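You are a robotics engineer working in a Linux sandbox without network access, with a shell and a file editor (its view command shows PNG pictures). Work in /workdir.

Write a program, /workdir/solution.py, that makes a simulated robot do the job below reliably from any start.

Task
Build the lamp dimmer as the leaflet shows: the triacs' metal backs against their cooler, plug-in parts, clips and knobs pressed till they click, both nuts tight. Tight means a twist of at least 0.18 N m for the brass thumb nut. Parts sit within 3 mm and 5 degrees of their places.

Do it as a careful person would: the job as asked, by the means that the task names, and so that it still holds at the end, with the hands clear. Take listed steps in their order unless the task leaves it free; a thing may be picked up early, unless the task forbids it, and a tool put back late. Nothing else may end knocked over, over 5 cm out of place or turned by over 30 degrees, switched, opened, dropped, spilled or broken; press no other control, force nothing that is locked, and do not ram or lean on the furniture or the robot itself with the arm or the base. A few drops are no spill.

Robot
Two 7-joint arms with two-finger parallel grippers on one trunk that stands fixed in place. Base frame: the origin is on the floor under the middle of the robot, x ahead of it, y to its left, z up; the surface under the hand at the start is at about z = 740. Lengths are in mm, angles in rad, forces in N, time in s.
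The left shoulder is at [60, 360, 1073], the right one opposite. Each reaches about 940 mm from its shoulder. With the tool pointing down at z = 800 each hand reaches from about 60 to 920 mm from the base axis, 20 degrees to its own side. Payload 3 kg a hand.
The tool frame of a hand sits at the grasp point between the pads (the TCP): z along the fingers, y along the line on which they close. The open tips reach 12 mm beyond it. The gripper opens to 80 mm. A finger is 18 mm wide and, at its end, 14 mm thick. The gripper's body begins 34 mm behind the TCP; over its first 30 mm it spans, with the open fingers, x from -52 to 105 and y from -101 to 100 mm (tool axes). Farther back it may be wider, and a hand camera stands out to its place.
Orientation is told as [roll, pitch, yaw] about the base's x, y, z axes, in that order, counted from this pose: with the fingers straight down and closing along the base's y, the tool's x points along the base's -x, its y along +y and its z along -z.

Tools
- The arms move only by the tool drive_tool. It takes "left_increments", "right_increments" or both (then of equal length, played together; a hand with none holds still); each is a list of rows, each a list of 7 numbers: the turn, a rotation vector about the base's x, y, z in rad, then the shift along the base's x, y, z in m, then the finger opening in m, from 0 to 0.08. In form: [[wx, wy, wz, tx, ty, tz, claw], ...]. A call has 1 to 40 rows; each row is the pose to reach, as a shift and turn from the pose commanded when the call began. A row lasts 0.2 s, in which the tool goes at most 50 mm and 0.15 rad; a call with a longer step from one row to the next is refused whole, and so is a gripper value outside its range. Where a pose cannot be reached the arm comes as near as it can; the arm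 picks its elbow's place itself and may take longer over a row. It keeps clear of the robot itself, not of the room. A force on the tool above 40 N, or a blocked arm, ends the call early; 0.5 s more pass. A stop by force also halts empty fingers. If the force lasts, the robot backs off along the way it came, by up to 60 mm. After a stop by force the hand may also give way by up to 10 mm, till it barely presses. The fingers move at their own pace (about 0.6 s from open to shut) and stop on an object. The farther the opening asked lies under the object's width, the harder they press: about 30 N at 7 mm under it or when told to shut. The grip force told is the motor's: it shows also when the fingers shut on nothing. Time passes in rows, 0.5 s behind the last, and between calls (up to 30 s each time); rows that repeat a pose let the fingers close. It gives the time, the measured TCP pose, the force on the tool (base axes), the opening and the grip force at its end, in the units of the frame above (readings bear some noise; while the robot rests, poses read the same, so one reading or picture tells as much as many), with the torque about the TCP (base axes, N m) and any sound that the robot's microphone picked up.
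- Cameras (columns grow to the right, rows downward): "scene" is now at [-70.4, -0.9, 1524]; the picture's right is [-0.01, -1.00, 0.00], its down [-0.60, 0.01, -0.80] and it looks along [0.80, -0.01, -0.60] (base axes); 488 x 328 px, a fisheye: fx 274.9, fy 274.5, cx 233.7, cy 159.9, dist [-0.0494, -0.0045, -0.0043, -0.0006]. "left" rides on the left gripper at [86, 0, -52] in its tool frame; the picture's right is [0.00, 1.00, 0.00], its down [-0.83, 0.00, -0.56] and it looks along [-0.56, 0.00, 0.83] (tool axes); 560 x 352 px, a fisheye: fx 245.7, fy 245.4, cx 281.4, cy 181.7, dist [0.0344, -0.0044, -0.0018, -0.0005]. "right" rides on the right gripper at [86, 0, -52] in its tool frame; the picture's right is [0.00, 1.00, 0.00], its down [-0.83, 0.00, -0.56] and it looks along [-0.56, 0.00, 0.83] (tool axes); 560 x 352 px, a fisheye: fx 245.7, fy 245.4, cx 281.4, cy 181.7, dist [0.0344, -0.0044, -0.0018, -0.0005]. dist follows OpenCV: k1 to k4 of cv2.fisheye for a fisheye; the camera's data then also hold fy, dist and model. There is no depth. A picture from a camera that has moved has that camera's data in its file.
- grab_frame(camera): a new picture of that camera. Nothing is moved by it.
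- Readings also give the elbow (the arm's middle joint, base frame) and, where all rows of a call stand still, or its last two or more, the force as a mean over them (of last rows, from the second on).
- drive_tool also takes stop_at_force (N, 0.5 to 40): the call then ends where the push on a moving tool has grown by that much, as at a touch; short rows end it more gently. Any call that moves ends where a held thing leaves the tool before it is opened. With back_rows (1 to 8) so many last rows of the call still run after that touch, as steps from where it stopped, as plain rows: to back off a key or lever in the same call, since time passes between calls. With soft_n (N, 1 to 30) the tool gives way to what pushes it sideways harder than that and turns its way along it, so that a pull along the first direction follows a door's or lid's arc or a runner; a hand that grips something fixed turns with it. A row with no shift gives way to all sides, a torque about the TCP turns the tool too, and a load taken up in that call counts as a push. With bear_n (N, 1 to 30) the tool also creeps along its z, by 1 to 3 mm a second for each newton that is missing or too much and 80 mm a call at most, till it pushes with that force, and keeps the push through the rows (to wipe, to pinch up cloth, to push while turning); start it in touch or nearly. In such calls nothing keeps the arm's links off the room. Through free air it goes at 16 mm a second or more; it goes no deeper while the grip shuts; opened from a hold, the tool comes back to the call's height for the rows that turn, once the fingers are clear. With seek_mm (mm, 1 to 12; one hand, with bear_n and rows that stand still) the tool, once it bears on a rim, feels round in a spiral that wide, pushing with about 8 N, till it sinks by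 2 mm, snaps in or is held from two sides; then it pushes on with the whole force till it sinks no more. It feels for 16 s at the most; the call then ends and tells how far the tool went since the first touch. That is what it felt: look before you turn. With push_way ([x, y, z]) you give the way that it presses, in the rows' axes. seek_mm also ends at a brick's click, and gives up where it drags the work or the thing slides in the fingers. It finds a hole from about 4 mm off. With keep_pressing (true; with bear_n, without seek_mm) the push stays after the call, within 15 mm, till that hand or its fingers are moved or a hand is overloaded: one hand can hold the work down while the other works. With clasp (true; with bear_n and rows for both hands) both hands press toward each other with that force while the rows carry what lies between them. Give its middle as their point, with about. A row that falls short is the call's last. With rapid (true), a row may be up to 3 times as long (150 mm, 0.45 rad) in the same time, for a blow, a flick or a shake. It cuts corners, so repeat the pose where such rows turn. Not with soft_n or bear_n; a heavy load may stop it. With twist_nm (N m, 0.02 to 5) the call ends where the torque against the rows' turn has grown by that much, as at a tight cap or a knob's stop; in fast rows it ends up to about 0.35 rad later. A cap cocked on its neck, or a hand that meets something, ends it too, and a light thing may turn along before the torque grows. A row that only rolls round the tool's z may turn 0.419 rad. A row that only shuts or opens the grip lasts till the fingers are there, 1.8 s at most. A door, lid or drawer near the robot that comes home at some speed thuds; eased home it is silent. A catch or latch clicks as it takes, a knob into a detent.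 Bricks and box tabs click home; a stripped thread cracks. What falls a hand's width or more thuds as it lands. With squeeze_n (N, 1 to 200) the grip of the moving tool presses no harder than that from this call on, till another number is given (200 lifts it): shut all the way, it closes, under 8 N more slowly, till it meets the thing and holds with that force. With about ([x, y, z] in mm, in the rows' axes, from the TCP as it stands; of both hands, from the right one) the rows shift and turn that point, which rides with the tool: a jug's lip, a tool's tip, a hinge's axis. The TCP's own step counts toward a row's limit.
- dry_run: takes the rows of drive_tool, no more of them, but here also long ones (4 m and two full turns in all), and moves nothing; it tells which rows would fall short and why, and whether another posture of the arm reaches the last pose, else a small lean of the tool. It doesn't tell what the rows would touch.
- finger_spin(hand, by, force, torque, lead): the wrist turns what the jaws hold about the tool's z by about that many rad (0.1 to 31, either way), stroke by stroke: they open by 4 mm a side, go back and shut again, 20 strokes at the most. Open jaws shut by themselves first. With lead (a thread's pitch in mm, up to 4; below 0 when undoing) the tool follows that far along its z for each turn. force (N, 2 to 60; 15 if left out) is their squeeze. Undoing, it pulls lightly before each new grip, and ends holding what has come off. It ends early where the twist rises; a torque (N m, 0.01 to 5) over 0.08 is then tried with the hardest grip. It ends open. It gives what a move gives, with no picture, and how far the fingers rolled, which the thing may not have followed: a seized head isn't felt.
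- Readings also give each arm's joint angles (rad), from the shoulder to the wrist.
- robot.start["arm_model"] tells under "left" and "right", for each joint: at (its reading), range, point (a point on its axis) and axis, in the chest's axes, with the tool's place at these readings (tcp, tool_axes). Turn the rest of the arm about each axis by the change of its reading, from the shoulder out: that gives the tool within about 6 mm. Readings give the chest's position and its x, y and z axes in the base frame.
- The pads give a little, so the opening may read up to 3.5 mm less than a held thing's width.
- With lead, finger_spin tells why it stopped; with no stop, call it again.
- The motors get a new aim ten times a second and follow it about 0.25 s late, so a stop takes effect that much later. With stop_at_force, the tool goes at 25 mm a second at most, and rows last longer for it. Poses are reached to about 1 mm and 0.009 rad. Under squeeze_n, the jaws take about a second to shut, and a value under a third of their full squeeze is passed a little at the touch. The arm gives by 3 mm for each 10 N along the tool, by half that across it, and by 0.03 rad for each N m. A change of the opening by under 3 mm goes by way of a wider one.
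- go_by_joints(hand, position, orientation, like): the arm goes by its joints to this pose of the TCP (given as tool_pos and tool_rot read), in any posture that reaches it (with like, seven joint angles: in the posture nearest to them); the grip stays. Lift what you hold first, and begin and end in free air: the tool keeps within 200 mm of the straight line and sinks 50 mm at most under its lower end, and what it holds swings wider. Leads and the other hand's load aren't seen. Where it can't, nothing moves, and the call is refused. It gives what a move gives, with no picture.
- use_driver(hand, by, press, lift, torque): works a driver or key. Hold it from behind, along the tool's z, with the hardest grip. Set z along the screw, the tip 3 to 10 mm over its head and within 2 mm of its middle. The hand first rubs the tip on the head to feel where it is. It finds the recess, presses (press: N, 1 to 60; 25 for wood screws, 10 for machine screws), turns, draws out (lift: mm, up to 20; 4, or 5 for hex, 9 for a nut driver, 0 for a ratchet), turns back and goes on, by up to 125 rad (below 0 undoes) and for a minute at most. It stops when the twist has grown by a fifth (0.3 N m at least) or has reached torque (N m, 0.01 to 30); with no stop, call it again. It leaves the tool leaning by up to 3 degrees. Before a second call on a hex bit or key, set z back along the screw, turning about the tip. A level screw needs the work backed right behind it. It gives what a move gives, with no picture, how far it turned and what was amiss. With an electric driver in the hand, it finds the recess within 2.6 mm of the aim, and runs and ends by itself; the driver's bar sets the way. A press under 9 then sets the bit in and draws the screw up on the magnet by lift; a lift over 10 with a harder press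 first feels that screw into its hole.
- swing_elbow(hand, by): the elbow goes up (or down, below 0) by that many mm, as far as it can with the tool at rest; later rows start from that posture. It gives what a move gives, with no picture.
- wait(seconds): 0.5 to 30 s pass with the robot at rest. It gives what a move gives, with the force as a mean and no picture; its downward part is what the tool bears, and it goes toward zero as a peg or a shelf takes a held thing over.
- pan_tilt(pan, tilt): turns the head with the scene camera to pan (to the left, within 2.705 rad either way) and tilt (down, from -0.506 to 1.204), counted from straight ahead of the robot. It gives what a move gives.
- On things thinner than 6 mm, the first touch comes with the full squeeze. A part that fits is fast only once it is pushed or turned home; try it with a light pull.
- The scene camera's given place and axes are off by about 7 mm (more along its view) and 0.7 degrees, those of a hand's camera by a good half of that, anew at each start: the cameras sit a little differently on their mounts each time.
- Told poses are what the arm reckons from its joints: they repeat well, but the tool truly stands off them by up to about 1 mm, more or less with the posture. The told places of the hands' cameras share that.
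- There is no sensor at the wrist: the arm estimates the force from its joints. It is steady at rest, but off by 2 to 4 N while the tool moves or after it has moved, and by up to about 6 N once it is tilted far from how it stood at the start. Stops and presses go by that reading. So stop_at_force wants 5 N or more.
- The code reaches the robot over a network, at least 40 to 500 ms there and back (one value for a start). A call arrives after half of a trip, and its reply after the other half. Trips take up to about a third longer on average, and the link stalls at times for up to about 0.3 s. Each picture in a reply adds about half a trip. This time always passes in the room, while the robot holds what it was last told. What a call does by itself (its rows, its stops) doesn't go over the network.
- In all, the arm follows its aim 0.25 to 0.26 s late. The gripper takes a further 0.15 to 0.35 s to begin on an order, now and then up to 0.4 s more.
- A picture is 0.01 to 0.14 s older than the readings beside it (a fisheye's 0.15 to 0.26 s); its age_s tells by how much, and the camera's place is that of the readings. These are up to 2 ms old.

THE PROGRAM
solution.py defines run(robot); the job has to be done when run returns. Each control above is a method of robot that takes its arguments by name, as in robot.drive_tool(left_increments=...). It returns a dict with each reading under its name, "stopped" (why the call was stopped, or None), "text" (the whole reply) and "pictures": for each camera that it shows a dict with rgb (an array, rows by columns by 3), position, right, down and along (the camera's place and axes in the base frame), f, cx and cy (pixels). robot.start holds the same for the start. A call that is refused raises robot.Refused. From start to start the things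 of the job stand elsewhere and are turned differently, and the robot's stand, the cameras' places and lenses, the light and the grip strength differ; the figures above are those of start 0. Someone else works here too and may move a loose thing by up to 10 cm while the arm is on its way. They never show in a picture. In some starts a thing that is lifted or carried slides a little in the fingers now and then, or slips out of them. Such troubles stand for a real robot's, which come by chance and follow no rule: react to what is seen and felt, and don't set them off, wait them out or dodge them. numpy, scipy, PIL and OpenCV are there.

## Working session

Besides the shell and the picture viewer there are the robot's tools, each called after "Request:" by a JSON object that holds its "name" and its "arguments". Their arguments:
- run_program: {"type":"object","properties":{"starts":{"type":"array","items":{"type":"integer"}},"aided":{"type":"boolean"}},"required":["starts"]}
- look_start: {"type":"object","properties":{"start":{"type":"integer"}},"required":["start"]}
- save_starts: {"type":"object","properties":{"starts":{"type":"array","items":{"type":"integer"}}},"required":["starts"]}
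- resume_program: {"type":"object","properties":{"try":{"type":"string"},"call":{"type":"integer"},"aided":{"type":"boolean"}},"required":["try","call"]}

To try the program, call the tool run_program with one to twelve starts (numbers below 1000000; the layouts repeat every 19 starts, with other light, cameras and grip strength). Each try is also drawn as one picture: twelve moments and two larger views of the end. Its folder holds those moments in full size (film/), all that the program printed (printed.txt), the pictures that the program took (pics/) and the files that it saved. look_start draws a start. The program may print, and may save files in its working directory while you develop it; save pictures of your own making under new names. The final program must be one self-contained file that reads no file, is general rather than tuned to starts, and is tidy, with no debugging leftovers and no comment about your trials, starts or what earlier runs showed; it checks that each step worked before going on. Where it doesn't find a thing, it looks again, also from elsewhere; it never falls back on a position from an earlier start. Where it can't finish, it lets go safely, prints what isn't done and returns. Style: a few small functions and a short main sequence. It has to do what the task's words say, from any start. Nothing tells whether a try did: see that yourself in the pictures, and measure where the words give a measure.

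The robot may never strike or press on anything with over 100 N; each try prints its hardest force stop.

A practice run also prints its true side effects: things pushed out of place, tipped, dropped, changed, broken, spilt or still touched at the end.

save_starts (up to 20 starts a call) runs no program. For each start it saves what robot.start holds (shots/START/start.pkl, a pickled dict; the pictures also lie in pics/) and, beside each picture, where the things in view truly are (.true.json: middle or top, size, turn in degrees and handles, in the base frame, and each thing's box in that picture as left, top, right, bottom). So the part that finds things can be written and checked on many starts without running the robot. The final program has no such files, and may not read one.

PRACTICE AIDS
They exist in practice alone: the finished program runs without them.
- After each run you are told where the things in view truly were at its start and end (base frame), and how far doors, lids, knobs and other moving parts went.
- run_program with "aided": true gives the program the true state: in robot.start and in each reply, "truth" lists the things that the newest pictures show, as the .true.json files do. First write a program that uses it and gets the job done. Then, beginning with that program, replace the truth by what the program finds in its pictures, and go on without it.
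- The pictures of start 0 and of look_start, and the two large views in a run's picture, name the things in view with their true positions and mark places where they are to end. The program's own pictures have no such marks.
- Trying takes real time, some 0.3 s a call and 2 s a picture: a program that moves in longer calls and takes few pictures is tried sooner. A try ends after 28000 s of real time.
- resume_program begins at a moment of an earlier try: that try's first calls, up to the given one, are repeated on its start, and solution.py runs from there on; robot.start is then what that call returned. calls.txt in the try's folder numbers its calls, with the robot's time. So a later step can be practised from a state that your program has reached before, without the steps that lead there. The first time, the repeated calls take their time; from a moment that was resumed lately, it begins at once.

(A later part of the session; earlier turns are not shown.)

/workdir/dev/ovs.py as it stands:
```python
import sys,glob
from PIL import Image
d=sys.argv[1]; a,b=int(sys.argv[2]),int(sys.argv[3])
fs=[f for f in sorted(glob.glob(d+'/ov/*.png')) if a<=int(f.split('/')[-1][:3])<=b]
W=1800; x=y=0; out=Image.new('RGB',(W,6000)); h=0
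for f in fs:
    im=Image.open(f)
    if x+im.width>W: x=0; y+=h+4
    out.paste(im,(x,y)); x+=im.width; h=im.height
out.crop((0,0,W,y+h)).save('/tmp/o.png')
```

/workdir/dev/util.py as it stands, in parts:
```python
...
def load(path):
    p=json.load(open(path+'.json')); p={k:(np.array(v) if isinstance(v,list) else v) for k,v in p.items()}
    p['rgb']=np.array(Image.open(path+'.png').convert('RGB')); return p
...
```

```bash
cd /workdir; cat src/c_vision.py src/d_kinds.py src/d_search.py
```

```text
# ---------------------------------------------------------------- pictures

class View:
    """A picture with its camera's pose and the robot's hands as they stood in it."""

    def __init__(self, picture, T, hands, white):
        self.rgb = picture['rgb'].astype(np.float32) / np.float32(white)
        self.T, self.hands = T, hands
        self.focal, self.centre = np.array([picture['f'], picture['fy']]), np.array([picture['cx'], picture['cy']])
        self.bend = np.r_[picture['dist'][::-1], 1]

    @property
    def eye(self):
        return self.T[:3, 3]

    def pixels(self, points):
        """Where points of the camera's frame show."""
        radius = np.maximum(np.hypot(points[..., 0], points[..., 1]), 1e-9)
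        angle = np.arctan2(radius, points[..., 2])
        return self.centre + self.focal * points[..., :2] * (angle * np.polyval(self.bend, angle ** 2) / radius)[..., None]

    def project(self, points):
        return self.pixels((points - self.eye) @ self.T[:3, :3])

    def rays(self, pixels):
        flat = (pixels - self.centre) / self.focal
        angle = bent = norm(flat)
        for _ in range(3):
            angle = bent / np.polyval(self.bend, angle ** 2)
        return np.concatenate([unit(flat) * np.sin(angle)[..., None], np.cos(angle)[..., None]], -1) @ self.T[:3, :3].T

    def shows(self, pixels, rim=4):
        size = np.array(self.rgb.shape[1::-1])
        return ((pixels > rim) & (pixels < size - 1 - rim)).all(-1) & (norm(pixels - self.centre) < 278 - rim)

    def colours(self, pixels):
        """The colours at a table of pixel positions."""
        return cv2.remap(self.rgb, pixels.astype(np.float32), None, cv2.INTER_CUBIC, borderMode=cv2.BORDER_REPLICATE)


# ---------------------------------------------------------------- measuring by edges

def outline(view, thing, others, most=500):
    """The thing's edges that the view shows: points in its frame, pixels, normals, expected contrasts."""
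    eye = (view.eye - thing.T[:3, 3]) @ thing.T[:3, :3]
    point, tangent, left, right = thing.shape.edges.swapaxes(0, 1)
    faces_a, faces_b = ((eye - point) * left).sum(1) > 0, ((eye - point) * right).sum(1) > 0
    glass = thing.shape.solids[0].colour == 'glass'
    keep = np.flatnonzero((faces_a != faces_b) | ((faces_a | glass) & ((left * right).sum(1) < .8)))
    world = apply(thing.T, point[keep])
    pixel = view.project(world)
    along = view.project(world + tangent[keep] @ thing.T[:3, :3].T * .1) - pixel
    inside = np.flatnonzero(view.shows(pixel) & (norm(along) > .04 * view.focal[0] / norm(world - view.eye)))
    inside = inside[::len(inside) // most + 1]
    point, world, pixel, normal = point[keep][inside], world[inside], pixel[inside], unit(along[inside]) @ [[0, 1], [-1, 0]]
    rays = view.rays(np.vstack([pixel + normal * side for side in (-.9, 0, .9)]))
    depth, colour = (a.reshape(3, -1) for a in cast([thing, *others], view.eye, rays))
    free = depth[1] > norm(world - view.eye) - 1
    contrast = TINT[colour[2]] - TINT[colour[0]]
    contrast[(colour[[0, 2]] <= COLOUR['metal']).any(0)] = 0
    return point[free], pixel[free], normal[free], contrast[free]


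def match(view, pixel, normal, contrast, reach):
    """How far along its normal the best edge of the picture lies from each point, and how clear it is."""
    steps = np.arange(-reach - 1.5, reach + 1.75, .5)
    line = pixel[:, None] + normal[:, None] * steps[:, None]
    side = (normal @ [[0, -1], [1, 0]])[:, None]
    strip = sum(view.colours(line + side * k) for k in (-1, 0, 1)) / 3
    slope = strip[:, 3:-1] + strip[:, 4:] - strip[:, 1:-3] - strip[:, :-4]
    size = norm(contrast)[:, None]
    answer = np.where(size > .1, np.einsum('nsc,nc->ns', slope, unit(contrast)), .6 * norm(slope))
    peak = (answer[:, 1:-1] >= answer[:, :-2]) & (answer[:, 1:-1] > answer[:, 2:])
    clear = np.clip(answer[:, 1:-1] * peak / (.25 + .5 * size), 0, None)
    clear = clear ** 2 / (clear ** 2 + .1)
    best = (clear * (1 - .5 * (steps[3:-3] / reach) ** 2)).argmax(1)
    row = np.arange(len(best))
    a, b, c = (answer[row, best + k] for k in range(3))
    offset = steps[3:-3][best] + .25 * np.clip((c - a) / np.maximum(2 * b - a - c, 1e-6), -1, 1)
    return offset, clear[row, best]


def adjust(sights, spread, reaches):
    """Finds the step that lays model edges on picture edges, and how well they then agree.

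    sights(step) lists (view, camera's pose, thing, things round it); spread is how large each number
    of the step may be expected to be; reaches are the search widths in pixels, round by round."""
    step, spread = np.zeros(len(spread)), np.asarray(spread, float)
    for reach in reaches:
        found = []
        for view, camera, thing, others in sights(step):
            kept, view.T = view.T, camera
            point, pixel, normal, contrast = outline(view, thing, others)
            view.T = kept
            offset, clear = match(view, pixel, normal, contrast, reach) if len(point) else (np.zeros(0),) * 2
            found.append((point, pixel + normal * offset[:, None], normal, clear))

        def misses(trial):
            return np.concatenate([((view.pixels(apply(inv(camera) @ thing.T, point)) - target) * normal).sum(1)
                                   for (view, camera, thing, _), (point, target, normal, _) in zip(sights(trial), found)])

        clear, miss = np.concatenate([f[3] for f in found]), misses(step)
        slopes = np.array([(misses(step + row) - miss) * 1e3 for row in np.diag(spread * 1e-3)]).T
        change = np.zeros(len(step))
        for width in np.array([.8, .6, .45, .35, .3, .3]) * reach:
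            weight = clear / (1 + ((miss + slopes @ change) / width) ** 2) ** 2 * 4 / reach ** 2
            curvature = slopes.T * weight @ slopes + np.eye(len(step))
            change = -np.linalg.solve(curvature, slopes.T * weight @ miss + step / spread)
        step, miss = step + change * spread, miss + slopes @ change
    return step, clear / (1 + (miss / .8) ** 4)


def measure(thing, views, others, mm=1.5, degrees=4., axes=np.eye(4), reaches=(3, 2, 2)):
    """The thing's pose as its edges give it, and the evidence of each edge point."""
    centre = pose(thing.middle, axes[:3, :3])

    def moved(step):
        return centre @ nudge(step) @ inv(centre) @ thing.T

    def sights(step):
        trial = Thing(thing.shape, moved(step))
        return [(view, view.T, trial, others + view.hands) for view in views]

    step, evidence = adjust(sights, spreads(mm, degrees), reaches)
    return moved(step), evidence


def spreads(mm, degrees):
    return np.r_[np.ones(3) * mm, np.ones(3) * np.radians(degrees)]


# ---------------------------------------------------------------- the kinds of parts

class Kind:
    """A kind of part.

    It is looked for by a colour, at some heights over the mat, leaning by up to tilt; folds turns about z
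    leave it the same. Its seats lie in the board's frame; entry is how far over a seat it first touches."""

    def __init__(self, name, shape, colour, heights, tilt, folds, seats, entry, clicks=False):
        self.name, self.shape, self.colour, self.heights = name, shape, COLOUR[colour], heights
        self.folds, self.entry, self.clicks, self.large = folds, entry, clicks, shape.radius > 60
        self.fastened = clicks or shape is NUT
        self.seats = [shift(seats[0] * side, *seats[1:]) for side in (BOTH if seats[0] else (1,))]
        self.same = np.array([turn('z', 360 * k / folds) for k in range(folds)])
        marks = np.vstack([s.corners for s in shape.solids if s.colour == colour][:1 if colour == 'green' else None])
        self.mark, self.reach = (marks.min(0) + marks.max(0)) / 2, np.sqrt(np.sort(np.ptp(marks, axis=0))[1:].prod()) / 3.5
        step = 8 if self.large else 20
        ups = np.vstack([[0, 0, 1], directions(41000 // step ** 2)])
        ups = np.array([frame(up) for up in ups[ups[:, 2] >= np.cos(np.radians(tilt))]])
        self.turns = (ups[:, None] @ [turn('z', a) for a in range(0, 360 // folds, step)]).reshape(-1, 4, 4) @ shift(*-self.mark)


# In the order of the leaflet.
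KINDS = {kind.name: kind for kind in (
    Kind('board', BOARD, 'green', (8, 45), 50, 1, (0, 0, 0), 68),
    Kind('triac', TRIAC, 'slate', (-2, 26), 180, 1, (22, 26, 14), 12, clicks=True),
    Kind('cooler', COOLER, 'black', (8, 26), 180, 1, (0, 41.3, 0), 21),
    Kind('clip', CLIP, 'blue', (-2, 8), 180, 2, (22, 27.7, 22.4), 13, clicks=True),
    Kind('choke', CHOKE, 'coil', (-2, 8, 17), 180, 2, (58, -4, 9.9), 8, clicks=True),
    Kind('fuse', FUSE, 'red', (-2, 8, 17), 180, 2, (0, -43, 9.4), 8, clicks=True),
    Kind('capacitor', CAPACITOR, 'yellow', (-2, 8, 17), 180, 2, (21, -11, 9.8), 8, clicks=True),
    Kind('cover', COVER, 'black', (86, 130, 175), 30, 1, (0, 0, -9.8), 83),
    Kind('nut', NUT, 'brass', (-2, 8), 180, 18, (85, 0, 57.4), 9),
    Kind('knob', KNOB, 'black', (-2, 8), 180, 18, (40, -43, 60.2), 13, clicks=True))}


class Part(Thing):
    """A part of the dimmer, with how well the pictures agreed with its pose."""

    def __init__(self, kind, T):
        super().__init__(kind.shape, T)
        self.kind, self.pressed, self.score, self.colour_fit, self.edge_fit = kind, False, 0, 0, 0

    @property
    def mark(self):
        return apply(self.T, self.kind.mark[None])[0]

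    @property
    def fit(self):
        return self.edge_fit + self.colour_fit / 8

    @property
    def is_there(self):
        return self.edge_fit > .22 and self.colour_fit > .4 and self.fit > .5


class Ground:
    """The heights of the fixed things, to tell how well a pose rests on them."""

    def __init__(self, kit):
        grid = np.stack([*np.meshgrid(np.arange(-600., 600, 2), np.arange(-300., 500, 2), indexing='ij')], -1).reshape(-1, 2)
        things = [Thing(shape, np.eye(4)) for shape in (KIT, *HOLDERS)]
        depth = cast(things, np.c_[grid + 1, np.full(len(grid), 200.)], np.tile([0., 0, -1], (len(grid), 1)))[0]
        height = np.maximum(200 - depth, -8).reshape(600, 400)
        self.low, self.high, self.back = cv2.erode(height, np.ones((4, 4))), cv2.dilate(height, np.ones((5, 5))), inv(kit)
        self.kit = kit

    def prior(self, shape):
        """A cost for poses that sink into the ground or hang over it; pins may stick in foam."""
        points = shape.wire[::len(shape.wire) // 120 + 1]

        def cost(poses):
            x, y, z = np.moveaxis(apply(self.back @ poses, points), -1, 0)
            cell = np.clip(x / 2 + 300, 0, 599).astype(int), np.clip(y / 2 + 150, 0, 399).astype(int)
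            sunk = (np.minimum(self.low[cell], np.where(points[:, 2] < -1.7, 0, 99)) - z).max(1)
            hung = (z - self.high[cell]).min(1)
            return -min(shape.radius, 25) * (np.clip(sunk - .7, 0, 20) * 3 + np.clip(hung - 1.2, 0, 4) * 1.5)
        return cost


CUBE = np.array([pose(axes=axes) for axes in Rotation.create_group('O').as_matrix()])


def settle(kind, poses, patches, views, things, prior, *leeway):
    """Lays the first few different poses exactly on the edges; returns them as parts, best first."""
    parts, reaches = [], (14, 10, 7, 5, 3, 2, 2) if kind.large else (6, 4, 3, 2, 2) if kind.shape is COOLER else (3, 2, 2)
    for _ in range(3):
        if len(poses):
            T, evidence = measure(Thing(kind.shape, poses[0]), views, things, *leeway, reaches=reaches)
            poses = poses[apart(poses[:, None] @ kind.same, poses[0])[1].min(1) > 15]
            part, (gain, area) = Part(kind, T), fitness(kind.shape, patches, T[None])[:, 0]
            part.score, part.colour_fit, part.edge_fit = gain + prior(T[None])[0], gain / (area + 20), evidence.sum() / (len(evidence) + 10)
            parts.append(part)
    parts.sort(key=lambda part: -part.score * (part.edge_fit if kind.large else 1))
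    return parts[:1] + [part for part in parts if apart(part.T @ kind.same, parts[0].T)[1].min() > 25]


def track(part, views, things, mm=1., degrees=2., axes=np.eye(4)):
    """The part where the views show it: likely within the spreads of where it was, but maybe several times as far."""
    patches = [Patch(view, part.middle, part.shape.radius + 8 * np.max(mm) + 4, things) for view in views]
    centre, spread = pose(part.middle, axes[:3, :3]), spreads(mm, degrees)

    def prior(poses):
        change = inv(centre) @ poses @ inv(part.T) @ centre
        step = np.c_[change[:, :3, 3], Rotation.from_matrix(change[:, :3, :3]).as_rotvec()]
        return -1.5 * part.shape.radius * np.log1p((step / spread) ** 2 / 2).sum(1)

    same = settle(part.kind, part.T[None], patches, views, things, prior, mm, np.divide(degrees, 2), axes)[0]
    if part.kind.large:
        return same
    steps = RANDOM.normal(size=(800, 6)) * spread ** 2 / spreads(np.max(mm), np.max(degrees)) * np.linspace(0, 6, 800)[:, None]
    poses, _ = climb(part.shape, patches, centre @ nudge(steps) @ inv(centre) @ part.T, np.max(mm), np.max(degrees), prior, 5, 14)
    moved = settle(part.kind, poses, patches, views, things, prior, mm, np.divide(degrees, 2), axes)[0]
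    return moved if moved.score > same.score and moved.edge_fit > .8 * same.edge_fit else same


def scan(kind, place, views, things, prior):
    """Rough poses, in any turn, of a part whose coloured body lies near a place; also their scores and the patches."""
    patches = [Patch(view, place, norm(kind.shape.corners - kind.mark).max() + kind.reach + 6, things) for view in views]
    return *climb(kind.shape, patches, shift(*place) @ kind.turns, kind.reach * .6, 5 if kind.large else 12, prior, 8, 24 if kind.large else 12), patches


def discover(guess, views, things, prior):
    """The likely poses of a part that lies near a guess, in any turn, as parts."""
    kind, large = guess.kind, guess.kind.large
    poses, _, patches = scan(kind, guess.mark, views, things, prior)
    flips = shift(*kind.mark) @ (np.array([turn('z', 0), turn('z', 180)]) if large else CUBE) @ shift(*-kind.mark)
    starts = [poses, poses[0] @ flips, guess.T @ flips, shift(*Part(kind, poses[0]).mark) @ kind.turns]
    poses, _ = climb(kind.shape, patches, np.vstack(starts), kind.reach * .3, 4 if large else 9, prior, 14, 20)
    return settle(kind, poses, patches, views, things, prior)


def warm_places(kinds, views, things, kit, levels):
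    """Places where the kinds' colours show in all views and nothing known explains them."""
    xs, ys = np.arange(-560., 560, 3), np.arange(-200., 290, 3)
    planes = {z: apply(kit, np.stack([*np.meshgrid(xs, ys, indexing='ij'), np.full((len(xs), len(ys)), z)], -1))
              for kind in kinds for z in kind.heights + levels}
    heat, weights = {(kind, z): 0 for kind in kinds for z in kind.heights + levels}, dict.fromkeys(planes, .05)
    for view in views:
        grid = np.stack(np.meshgrid(*(np.arange(0., size, 2) for size in view.rgb.shape[1::-1])), -1)
        _, depth, gain = gains(view, view.rays(grid), things)
        for z, points in planes.items():
            where, far = (view.project(points) / 2).astype(np.float32), norm(points - view.eye)
            weight = (cv2.remap(depth.reshape(grid.shape[:2]), where, None, cv2.INTER_NEAREST) > far - 25) * (250 / far) ** 3
            weights[z] = weights[z] + weight
            for kind in (kind for kind in kinds if (kind, z) in heat):
                heat[kind, z] += weight * cv2.remap(np.maximum(gain[:, kind.colour], -.5).reshape(grid.shape[:2]), where, None, cv2.INTER_LINEAR)
    sky = points.reshape(-1, 3) + [0, 0, 400 - z]
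    roof = 400 - cast(things, sky, np.tile([0., 0, -1], (len(sky), 1)))[0].reshape(len(xs), len(ys))
    for kind in kinds:
        for heights in [[z] for z in kind.heights] if kind.large else [kind.heights + levels]:
            maps = np.array([cv2.GaussianBlur(heat[kind, z] / weights[z], None, kind.reach / 4)
                             * (roof < z + 5) * (z in kind.heights or roof > 11) for z in heights])
            top, reach = maps.max(0), 2 * int(kind.reach / 2) + 3
            peaks = np.argwhere((top == cv2.dilate(top, np.ones((reach, reach)))) & (top > .1))
            for i, j in sorted(peaks, key=lambda peak: -top[tuple(peak)])[:2 * len(kind.seats) + 8]:
                yield kind, planes[heights[maps[:, i, j].argmax()]][i, j]


def best_views(views, place, things, count):
    """The nearest views in which nothing known hides a place."""
    def hidden(view):
        return cast(things + view.hands, view.eye, unit(place - view.eye)[None])[0][0] < norm(place - view.eye) - 15
    return sorted((view for view in views if view.shows(view.project(place), 15) and not hidden(view)),
                  key=lambda view: norm(place - view.eye))[:count]


def spot(wanted, views, things, ground, levels=(), ruled_out=()):
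    """Finds parts of the wanted kinds, which are listed once for each part; on the kit also at more levels."""
    guesses, found, wanted = [], [], list(wanted)
    for kind, place in warm_places(list(dict.fromkeys(wanted)), views, things, ground.kit, levels):
        near = best_views(views, place, things, 5)
        if near:
            poses, score, _ = scan(kind, place, near, things, ground.prior(kind.shape))
            guesses.append((score[0], Part(kind, poses[0]), near))
    doubtful = []

    def take(part):
        if part.kind in wanted and not overlaps(part, found + things + [old for old in ruled_out if old.kind is part.kind]):
            wanted.remove(part.kind)
            found.append(part)

    for score, part, near in sorted(guesses, key=lambda guess: -guess[0]):
        on_table = abs(apply(ground.back, part.middle[None])[0, 0]) < 590 - .6 * part.shape.radius
        if part.kind in wanted and score > 100 and on_table and not overlaps(part, found):
            part = discover(part, near, things + found, ground.prior(part.shape))[0]
            if part.is_there:
                take(part) if part.edge_fit > .38 else doubtful.append(part)
    for part in sorted(doubtful, key=lambda part: -part.edge_fit):
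        take(part)
    return found


def overlaps(part, others):
    """Whether a pose is taken by another part, or is that of a picture on the leaflet."""
    parts = [other for other in others if isinstance(other, Part) and other.shape is not COVER]
    leaflet = [other for other in others if other.shape is LEAFLET]
    return (any(norm(part.middle - other.middle) < 10 for other in parts) or gaps(part.shape, part.T[None], parts)[0] < -3
            or gaps(part.shape, part.T[None], leaflet)[0] < (-12 if part.kind.large else 4))


# ---------------------------------------------------------------- finding by colours

def tones(rgb):
    return np.log(np.maximum(rgb, 0) + .05) @ np.float32([[1 / 3, .5, -.25], [1 / 3, 0, .5], [1 / 3, -.5, -.25]])


def likeness(rgb):
    """The log likelihood of each colour under each material."""
    roots = np.zeros((len(TINT), 3, 3), np.float32)
    roots[:, [0, 1, 1, 2, 2, 2], [0, 0, 1, 0, 1, 2]] = SPREAD
    scale = inv(roots)
    off = (tones(rgb) @ scale.reshape(-1, 3).T).reshape(len(rgb), len(TINT), 3) - (scale @ tones(TINT)[..., None])[..., 0]
    return -4 * np.log1p(np.einsum('nck,nck->nc', off, off) / 5) - np.log(np.linalg.det(roots))


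def gains(view, rays, things):
    """For a table of rays: the colours, how far the known things are, and how much better each material fits."""
    pixels = view.project(view.eye + rays)
    table, shown = view.colours(pixels), np.flatnonzero(view.shows(pixels))
    rgb = table.reshape(-1, 3)[shown]
    depth, gain = np.zeros(table.size // 3, np.float32), np.zeros((table.size // 3, len(TINT)), np.float32)
    depth[shown], known = cast(things + view.hands, view.eye, rays.reshape(-1, 3)[shown])
    flat = np.isin(known, (COLOUR['mat'], COLOUR['table']))
    light = np.median(rgb[flat].sum(1) / TINT[known[flat]].sum(1)) if flat.sum() > 200 else .75
    likely = likeness(rgb / np.float32(np.clip(light, .6, 1.3)))
    anything, ground = (likely[:, [COLOUR[name] for name in names.split()]].max(1)
                        for names in ('unknown grey black slate white mat table', 'unknown mat table pink'))
    expected = np.where(known == COLOUR['unknown'], anything, np.maximum(likely[np.arange(len(known)), known], ground - 1.5))
    gain[shown] = np.clip(likely - expected[:, None], -3, 3)
    return table, depth, gain


def ridges(rgb):
    """The picture's edges as complex numbers: up to 1 in size, at twice the angle of the edge's normal."""
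    tone = cv2.GaussianBlur(np.log(np.maximum(rgb, 0) + .15), None, .8)
    down, across = np.gradient(tone, axis=(0, 1))
    edge = ((across + 1j * down) ** 2).mean(-1).astype(np.complex64)
    size = np.abs(edge)
    return (edge / (size + .025 ** 2 + .5 * (cv2.dilate(size, np.ones((5, 5))) - size))).ravel()


def thin_lines(rgb, width):
    """A gain for pins, which may have any colour: how far each pixel stands out from those round it."""
    tone = np.clip(np.log(cv2.GaussianBlur(np.maximum(rgb, 0), None, .7) + .15) * 90 + 180, 0, 255).astype(np.uint8)
    apart_by = norm(tone - cv2.medianBlur(tone, int(width * 1.6) * 2 + 3).astype(np.float32))
    return (np.clip(apart_by, 4, 20).ravel() - 8) * .8


class Patch:
    """The gains and the edges in a square cut out of a view round a place."""

    def __init__(self, view, centre, radius, things):
        far = norm(centre - view.eye)
        half = radius / np.sqrt(max(far ** 2 - radius ** 2, radius ** 2 / 3))
        self.size = int(np.clip(2 * half * view.focal[0], 16, 160))
        self.focal, self.weight = self.size / 2 / half, min(150 / far, 1.2) ** 2
        camera = shift(*view.eye) @ frame(centre - view.eye)
        grid = (np.arange(self.size) + .5 - self.size / 2) / self.focal
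        rays = unit(np.stack([*np.meshgrid(grid, grid), np.ones((self.size, self.size))], -1))
        rgb, depth, self.gain = gains(view, rays @ camera[:3, :3].T, things)
        self.gain[:, COLOUR['pin']] = thin_lines(rgb, 1.6 * self.focal / far)
        self.depth, self.back, self.edges = (depth * rays[..., 2].ravel() + 2).astype(np.float32), inv(camera), ridges(rgb)

    def find(self, local, points):
        """Where the points show at each pose: as slopes and as pixels, and whether nothing known hides them."""
        x, y, z = turned(local, points) + local[:, :, 3].T[..., None]
        x, y = x / z, y / z
        column, row = (np.clip(a * self.focal + self.size / 2, 0, self.size - 1).astype(np.int32) for a in (x, y))
        pixel = row * self.size + column
        return x, y, pixel, z < self.depth[pixel]

    def score(self, shape, poses, sharp):
        """For each pose: the gain summed over the area shown, the edges found along the rims shown, and that area."""
        local = (self.back @ poses)[:, :3].astype(np.float32)
        sight = ((-np.einsum('nc,nck->nk', local[:, :, 3], local[:, :, :3]) - shape.middle) @ SIGHTS.T).argmax(1)
        points, colours, shown = shape.skin
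        _, _, pixel, free = self.find(local, points)
        area = shown[sight] * free
        total = np.einsum('ns,ns->n', area, self.gain.ravel()[pixel * len(TINT) + colours])
        if sharp:
            points, tangents, shown = shape.rims
            (x, y, pixel, free), (u, v, w) = self.find(local, points), turned(local, tangents)
            u, v, edge = u - x * w, v - y * w, self.edges[pixel]
            agree = ((v * v - u * u) * edge.real - 2 * u * v * edge.imag) / (u * u + v * v + 1e-9)
            total += sharp * np.einsum('ns,ns->n', shown[sight] * free, np.maximum(agree, 0) ** 2 - .25)
        return self.weight * np.array([total, area.sum(1)])


def turned(local, vectors):
    return (local[:, :, :3].swapaxes(0, 1).reshape(-1, 3) @ vectors.T.astype(np.float32)).reshape(3, len(local), -1)


def fitness(shape, patches, poses, sharp=10):
    return sum(patch.score(shape, poses, sharp) for patch in patches) / sum(patch.weight for patch in patches)


def climb(shape, patches, poses, mm, degrees, prior=lambda poses: 0, keep=12, rounds=20):
    """Improves the best of some poses by random steps; returns them, best first, with their scores."""
    centre = shift(*shape.middle)
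    score = fitness(shape, patches, poses, 0)[0] + prior(poses)
    for k, scale in enumerate(np.geomspace(1, .12, rounds)):
        best = np.argsort(-score)[:int(keep * max(1, 12 * .7 ** k))]
        poses, count = poses[best], max(6, 20 * keep // len(best))
        steps = RANDOM.normal(size=(len(poses), count, 6)) * np.repeat([mm, np.radians(degrees)], 3) * scale
        steps *= RANDOM.random(steps.shape) < .6
        steps[:, 0] = 0
        trials = (poses[:, None] @ centre @ nudge(steps.reshape(-1, 6)).reshape(-1, count, 4, 4) @ inv(centre)).reshape(-1, 4, 4)
        scores = (fitness(shape, patches, trials, 10 * (k > 1))[0] + prior(trials)).reshape(-1, count)
        poses, score = trials[np.arange(len(poses)) * count + scores.argmax(1)], scores.max(1)
    return poses[np.argsort(-score)], np.sort(score)[::-1]
```

```bash
cd /workdir; cat dev/hooks.py dev/record.py dev/lg.sh; dev/lg.sh 017_start22 345 385 170
```

```text
_log = open('log.txt', 'w')
def say(*a):
    print('[%d]' % len(_calls), *a, file=_log, flush=True)
def _truth(part):
    names = dict(board='dimmer board', cover='dimmer cover', cooler='triac cooler', triac='power triac', clip='spring clip', choke='ring choke', fuse='plug-in fuse', capacitor='mains capacitor', nut='brass thumb nut', knob='dimmer knob')
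    r = _calls[-1][2] if _calls and not isinstance(_calls[-1][2], str) else {}
    c = [t for t in r.get('truth') or [] if t['name'] == names[part.kind.name]]
    if not c: return ''
    t = min(c, key=lambda t: norm(part.middle - t['centre']))
    return ' true %s tilt %d/%d' % ((np.array(t['centre']) - part.middle).round(1).tolist(), t['tilt'], round(np.degrees(np.arccos(np.clip(part.T[2, 2], -1, 1)))))
def _hook():
    import sys, os, pickle
    g = globals(); count = [0]
    def overlay(view, things, others, size=240):
        p = things[0]; c = view.project(p.middle); r = float(min(170, p.shape.radius * 1.7 * 245 / norm(view.eye - p.middle)))
        k = size / 2 / r; M = np.array([[k, 0, size / 2 - k * c[0]], [0, k, size / 2 - k * c[1]]])
        im = (255 * np.clip(cv2.warpAffine(view.rgb, M, (size, size), flags=cv2.INTER_CUBIC) * .7, 0, 1) ** .7).astype(np.uint8)
        for t, col in zip(things, [(255, 0, 255), (0, 255, 255), (255, 255, 0)]):
            for q in outline(view, t, [o for o in list(things) + list(others) if o is not t] + view.hands, 300)[1]:
                cv2.circle(im, tuple(np.round((M @ np.r_[q, 1]) * 16).astype(int)), 7, col, -1, cv2.LINE_AA, 4)
        return im
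    def snap(name, part, views, things):
        from PIL import Image
        os.makedirs('ov', exist_ok=True); count[0] += 1
        extra = [t for t in things if t.shape is BOARD and norm(t.middle - part.middle) < 130]
        ims = [overlay(v, [part] + extra, things) for v in views[-3:]]
        txt = '%d %s %s %.1f/%.2f' % (count[0], name, part.kind.name[:5], part.colour_fit, part.edge_fit)
        cv2.putText(ims[0], txt, (3, 14), 0, .45, (255, 255, 0))
        Image.fromarray(np.hstack(ims)).save('ov/%03d_%s_%s.png' % (count[0], name, part.kind.name)); return txt
    cases = open('cases.bin', 'wb')
    shapes = {id(s): k for k, s in enumerate([KIT, TABLE, WALL, LEAFLET, LINK, *HOLDERS])}
    def meta(t):
        return (t.kind.name if isinstance(t, Part) else shapes[id(t.shape)] if id(t.shape) in shapes else float(np.ptp([s.corners[:, 1].mean() for s in t.shape.solids[:8:4]]) - 9.2), t.T.copy())
    def case(what, caller, part, views, things, args, result):
        pickle.dump(dict(n=count[0], what=what, caller=caller, part=part and meta(part), things=[meta(t) for t in things], args=args, result=result,
                         truth=_calls[-1][2].get('truth'), views=[dict(at=v.at, T=v.T, white=v.arm.white, side=v.arm.side, tool=v.tool, hands=[meta(t) for t in v.hands]) for v in views]), cases); cases.flush()
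    look0 = Arm.look
    def look(self, hands):
        v = look0(self, hands); v.at = _calls[-1][1]; return v
    Arm.look = look
    def wrap(name):
        def deco(f):
            old = g[name]
            g[name] = lambda *a, **k: f(old, sys._getframe(1).f_code.co_name, *a, **k)
        return deco
    @wrap('track')
    def _(old, caller, part, views, things, *a, **k):
        r = old(part, views, things, *a, **k)
        say('   %s moved %.1f mm %.1f deg%s' % (snap(caller, r, views, things), norm(r.middle - part.middle), apart(r.T, part.T)[1], _truth(r)))
        case('track', caller, part, views, things, a, r.T); return r
    @wrap('discover')
    def _(old, caller, guess, views, things, prior):
        r = old(guess, views, things, prior)
        if caller != 'spot': say('   %s %s%s' % (snap('study', r[0], views, things), [round(p.score) for p in r], _truth(r[0]))); case('study', caller, guess, views, things, (), r[0].T)
        return r
    @wrap('plan')
    def _(old, caller, cell, part, places):
        o = old(cell, part, places)
        if not o: say('  NO PLAN'); return o
        a, b = o
        say('  plan %.1f+%.1f %s w%d/%d tilt %.0f %s' % (a.cost, b.cost, a.arm.side, a.width, a.opening, tilt(a.tool), a.G[:3, 3].round()) + (' -> %s w%d' % (b.arm.side, b.width) if b.arm is not a.arm else '') + ' place tilt %.0f %s' % (tilt(b.tool), b.G[:3, 3].round()))
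        return o
    @wrap('survey')
    def _(old, caller, cell, *a):
        old(cell, *a); case('survey', caller, None, a[0], cell.fixed + cell.leaflet + cell.built, (), [meta(p) for p in cell.loose]); say('SURVEY', ' '.join('%s(%d,%d)' % (p.kind.name[:4], *apply(inv(cell.kit), p.middle[None])[0, :2]) for p in cell.loose))
    @wrap('build_in')
    def _(old, caller, cell, kind):
        say(kind.name.upper(), '[', 't=%d' % next((c[2]['time'] for c in _calls[::-1] if not isinstance(c[2], str) and 'time' in c[2]), 0), ']')
        pickle.dump(dict(call=len(_calls), kit=cell.kit, leaflet=cell.leaflet[0].T, parts=[(p.kind.name, p.T, p in cell.built) for p in cell.built + cell.loose],
                         arms=[(a.mount, a.white, a.q, a.T, a.aim, a.width, a.opening) for a in cell.arms]), open('state_%02d.pkl' % len(cell.built), 'wb'))
        old(cell, kind)
    @wrap('seat_part')
    def _(old, caller, cell, part, views, seat):
        g['_seat'] = seat; old(cell, part, views, seat)
    @wrap('remedies')
    def _(old, caller, cell, part, views):
        r = old(cell, part, views)
        say('  remedies', ' '.join('%.1f:%s' % (c[0], c[2].kind.name if c[1] is set_aside else (inv(cell.kit)[:3, :3] @ c[5][:3, 3])[:2].round().astype(int).tolist()) for c in sorted(r, key=lambda c: c[0])[:6])); return r
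    @wrap('shove')
    def _(old, caller, cell, part, arm, tool, step):
        m = part.middle; old(cell, part, arm, tool, step)
        say('  shove', arm.side, (inv(cell.kit)[:3, :3] @ step[:3, 3]).round(), 'h %.1f tilt %d went %.0f' % ((tool @ shift(z=12.1))[2, 3] - cell.kit[2, 3], tilt(tool), norm(part.middle - m)))
    @wrap('push')
    def _(old, caller, arm, depth, force):
        z = arm.T[2, 3]; r = old(arm, depth, force)
        say('    push %d N went %.1f of %.1f' % (force, z - arm.T[2, 3], depth), 'off %s' % (arm.held.T - _seat)[:3, 3].round(1) if arm.held else '', 'F', arm.force.round(), 'w', arm.width, 'stop' if arm.reply['stopped'] else '', arm.reply.get('heard', '')); return r
    @wrap('height_in_seat')
    def _(old, caller, part, seat):
        r = old(part, seat)
        if caller in ('put_in', 'insert'): say('  misfit', (part.T - seat)[:3, 3].round(1), apart(part.T @ part.kind.same, seat)[1].min().round(1), r)
        return r
    @wrap('insert')
    def _(old, caller, cell, arm, eyes, seat):
        if len(eyes) < 2: say('  NO WATCHER')
        return old(cell, arm, eyes, seat)
    swing0 = Arm.swing
    def swing(self, q, T=None, splits=3):
        n = len(_calls)
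        try: return swing0(self, q, T, splits)
        finally:
            if splits == 3 and len(_calls) > n + 1: say('    refused', self.side, ' '.join('x' if c[1] is None else c[0][0] for c in _calls[n:]), 'dq %.2f' % np.abs(self.q - q).max())
    Arm.swing = swing
    @wrap('grasp')
    def _(old, caller, cell, part, grip, *a):
        try: old(cell, part, grip, *a)
        finally: say('  grasp w %.1f of %d F %s g %.0f' % (grip.arm.width, grip.width, grip.arm.force.round(), grip.arm.squeeze))
    for name in 'shake_off put_down press_home tighten clear_hands hand_over'.split():
        @wrap(name)
        def _(old, caller, *a, name=name):
            say('  --', name); return old(*a)
    move0 = Arm.move
    def move(self, *a, **k):
        r = move0(self, *a, **k)
        if 'bear_n' in k: say('    bear', k, 'off %s' % (self.held.T - _seat)[:3, 3].round(1) if self.held else '', self.force.round(), r['text'].split('head pan')[1].splitlines()[1:])
        return r
    Arm.move = move
    read0 = Arm.read
    def read(self, reply):
        r = read0(self, reply)
        if _calls and _calls[-1][0] == 'finger_spin': say('    spin', (self.T - _seat)[:3, 3].round(1), 'tilt %.1f' % tilt(self.T), self.width, r[self.side + '_wrist_torque'], r['stopped'], r['text'].split('head pan')[1].splitlines()[1:])
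        elif r.get('heard') and r['heard'] != 'snap': say('    HEARD', r['heard'])
        return r
    Arm.read = read
    def init(self, *a):
        Exception.__init__(self, *a); say('TROUBLE', *a)
    Trouble.__init__ = init
_hook()
run = recorded(run)


_calls = []
class Recorder:
    """development only: keeps every call and reply"""
    def __init__(self, robot):
        import pickle
        self.r, self.start, self.Refused, self.log = robot, robot.start, robot.Refused, _calls
        self.f = open('record.bin', 'wb'); pickle.dump(dict(self.start), self.f)
    def __getattr__(self, name):
        import pickle
        def call(**kw):
            try:
                reply = getattr(self.r, name)(**kw)
            except self.Refused as e:
                self.log.append((name, None, str(e))); pickle.dump((name, kw, str(e)), self.f); raise
            self.log.append((name, self.f.tell(), {k: v for k, v in reply.items() if k in ('truth', 'time')}))
            pickle.dump((name, kw, dict(reply)), self.f); self.f.flush()
            return reply
        return call
def show(T):
    return '%s %s' % (T[:3, 3].round(1).tolist(), Rotation.from_matrix(T[:3, :3]).as_euler('xyz', degrees=True).round(1).tolist())
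def recorded(main):
    def run(robot):
        import time, traceback, resource
        r = Recorder(robot); t = time.process_time()
        try: main(r)
        except Exception: traceback.print_exc(file=__import__('sys').stdout)
        finally: print('cpu %.0f s, %d MB' % (time.process_time() - t, resource.getrusage(0).ru_maxrss / 1000))
    return run
#!/bin/bash
# lg.sh RUN FROM TO : log lines between call numbers
awk -v a=$2 -v b=$3 '{n=substr($1,2)+0} n>=a && n<=b' runs/$1/log.txt | sed -E 's/ +/ /g' | cut -c1-${4:-150}
[349] 52 study choke 3.1/0.50 [2139] true [0.2, -0.1, 0.4] tilt 93/95
[349] plan 7.7+4.7 right w28/37 tilt 6 [-10. 0. 2.] -> left w25 place tilt 10 [ 2. -0. 28.]
[356] 53 grasp choke 3.0/0.66 moved 1.1 mm 1.1 deg true [-0.7, -0.4, 1.0] tilt 93/96
[358] 54 grasp choke 2.7/0.59 moved 0.3 mm 0.7 deg true [-0.0, -0.5, 0.2] tilt 93/95
[363] TROUBLE the fingers did not close on the choke as planned
[363] grasp w 32.6 of 28 F [-1. -0. 0.] g 2
[363] -- clear_hands
[365] -- shake_off
[374] refused left x g g dq 0.01
[379] 55 study choke 3.0/0.57 [2059] true [-0.3, 0.1, 0.4] tilt 93/94
[379] NO PLAN
[379] remedies 3.6:choke
[383] 56 grasp choke 3.0/0.66 moved 0.5 mm 0.8 deg true [-0.1, 0.3, 0.8] tilt 93/95
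[385] 57 grasp choke 3.0/0.62 moved 0.3 mm 2.7 deg true [-0.4, 0.2, 1.1] tilt 93/96
```

```bash
cd /workdir; ls runs/017_start22; sed -n 355,368p runs/017_start22/calls.txt | cut -c1-260; cat > /tmp/rd.py <<'E'
import pickle,sys
f=open('runs/%s/record.bin'%sys.argv[1],'rb'); pickle.load(f); n=0
while True:
    try: name,kw,r=pickle.load(f)
    except EOFError: break
    n+=1
    if int(sys.argv[2])<=n<=int(sys.argv[3]):
        if isinstance(r,str): print(n,name,'REFUSED',r[:200]); continue
        s=sys.argv[4] if len(sys.argv)>4 else 'right'
        print(n,name,{k:(v if 'incre' not in k else (len(v),[round(x,4) for x in v[-1]])) for k,v in kw.items()} if name!='go_by_joints' else '', r.get(s+'_tool_pos'),r.get(s+'_ft_force'),r.get(s+'_width'),r.get(s+'_grip_force'),r.get('stopped'),r.get('heard',''))
E
cp /tmp/rd.py dev/rd.py; python3 dev/rd.py 017_start22 356 368
```

```text
calls.txt
cases.bin
film
film.png
light.pkl
log.txt
ov
pics
printed.txt
record.bin
solution.py
state_00.pkl
state_01.pkl
state_02.pkl
state_03.pkl
state_04.pkl
state_05.pkl
state_06.pkl
state_07.pkl
state_08.pkl
state_09.pkl
state_10.pkl
state_11.pkl
state_12.pkl
state_13.pkl
state_14.pkl
state_15.pkl
355 593.6 s go_by_joints
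356 593.9 s grab_frame
357 597.2 s drive_tool
358 597.5 s grab_frame
359 599.7 s drive_tool
360 600.9 s drive_tool
361 602.0 s drive_tool
362 603.2 s drive_tool
363 604.4 s drive_tool
364 605.4 s drive_tool
365 606.5 s drive_tool
366 608.0 s drive_tool
367 608.9 s drive_tool
368 609.9 s drive_tool
356 grab_frame {'camera': 'right'} None None None None None 
357 drive_tool {'right_increments': (3, [0.0057, 0.0011, -0.0066, 0.0036, -0.0006, -0.0349, 0.037]), 'stop_at_force': 10} [464.7, 149.7, 790.9] [2.6, -1.2, -0.5] 37.0 0.1 None 
358 grab_frame {'camera': 'right'} None None None None None 
359 drive_tool {'right_increments': (2, [0.0058, 0.0089, -0.0005, 0.0022, -0.0003, -0.0247, 0.037]), 'stop_at_force': 10} [466.1, 150.1, 767.0] [-2.3, -1.6, 4.6] 37.0 0.1 None 
360 drive_tool {'right_increments': (2, [0.0039, 0.0008, -0.0025, 0.0005, -0.0003, -0.0013, 0.037])} [466.5, 150.6, 766.8] [-3.2, -1.3, 5.1] 37.0 0.1 None 
361 drive_tool {'right_increments': (2, [-0.0099, 0.002, 0.0033, 0.0001, -0.0008, -0.0011, 0.037])} [466.8, 150.3, 766.9] [-2.0, 0.6, 6.2] 37.4 0.6 None 
362 drive_tool {'right_increments': (2, [-0.0002, -0.0009, -0.0078, -0.0002, -0.0005, -0.0012, 0.037])} [466.6, 150.5, 766.8] [-3.4, -1.3, 9.8] 37.0 0.0 None 
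363 drive_tool {'right_increments': (1, [0.0, 0.0, 0.0, 0.0, 0.0, 0.0, 0.0]), 'squeeze_n': 30} [467.1, 150.7, 766.8] [-1.0, -0.2, 0.4] 32.6 2.5 stopped in row 1 (right hand): the force on the tool passed its limit at 40 N (the readings are from after the stop); the commanded pose is now the measured one 
364 drive_tool {'left_increments': (1, [0.0, 0.0, 0.0, 0.0, 0.0, 0.0, 0.08])} [466.8, 150.6, 766.8] [-0.1, -0.2, 0.2] 33.3 0.1 None 
365 drive_tool {'right_increments': (1, [0.0, 0.0, 0.0, 0.0, 0.0, 0.0, 0.0])} [466.8, 150.6, 766.8] [0.0, -0.1, -0.1] 27.0 33.0 None 
366 drive_tool {'right_increments': (1, [0.0, 0.0, 0.0, 0.0, 0.0, 0.0, 0.049])} [466.8, 150.5, 766.8] [0.0, -0.7, -0.7] 49.2 0.1 None 
367 drive_tool {'right_increments': (1, [0.0, 0.0, 0.0, -0.001, 0.0, 0.012, 0.049])} [465.8, 150.0, 778.5] [0.7, -0.2, -2.5] 49.2 0.1 None 
368 drive_tool {'right_increments': (1, [0.0, 0.0, 0.0, 0.0, 0.0, 0.0, 0.049])} [465.8, 150.1, 778.7] [0.7, -0.6, -2.0] 49.2 0.1 None 
```

```bash
cd /workdir; python3 dev/ovs.py runs/017_start22 50 57; echo ok
```

```text
ok
```

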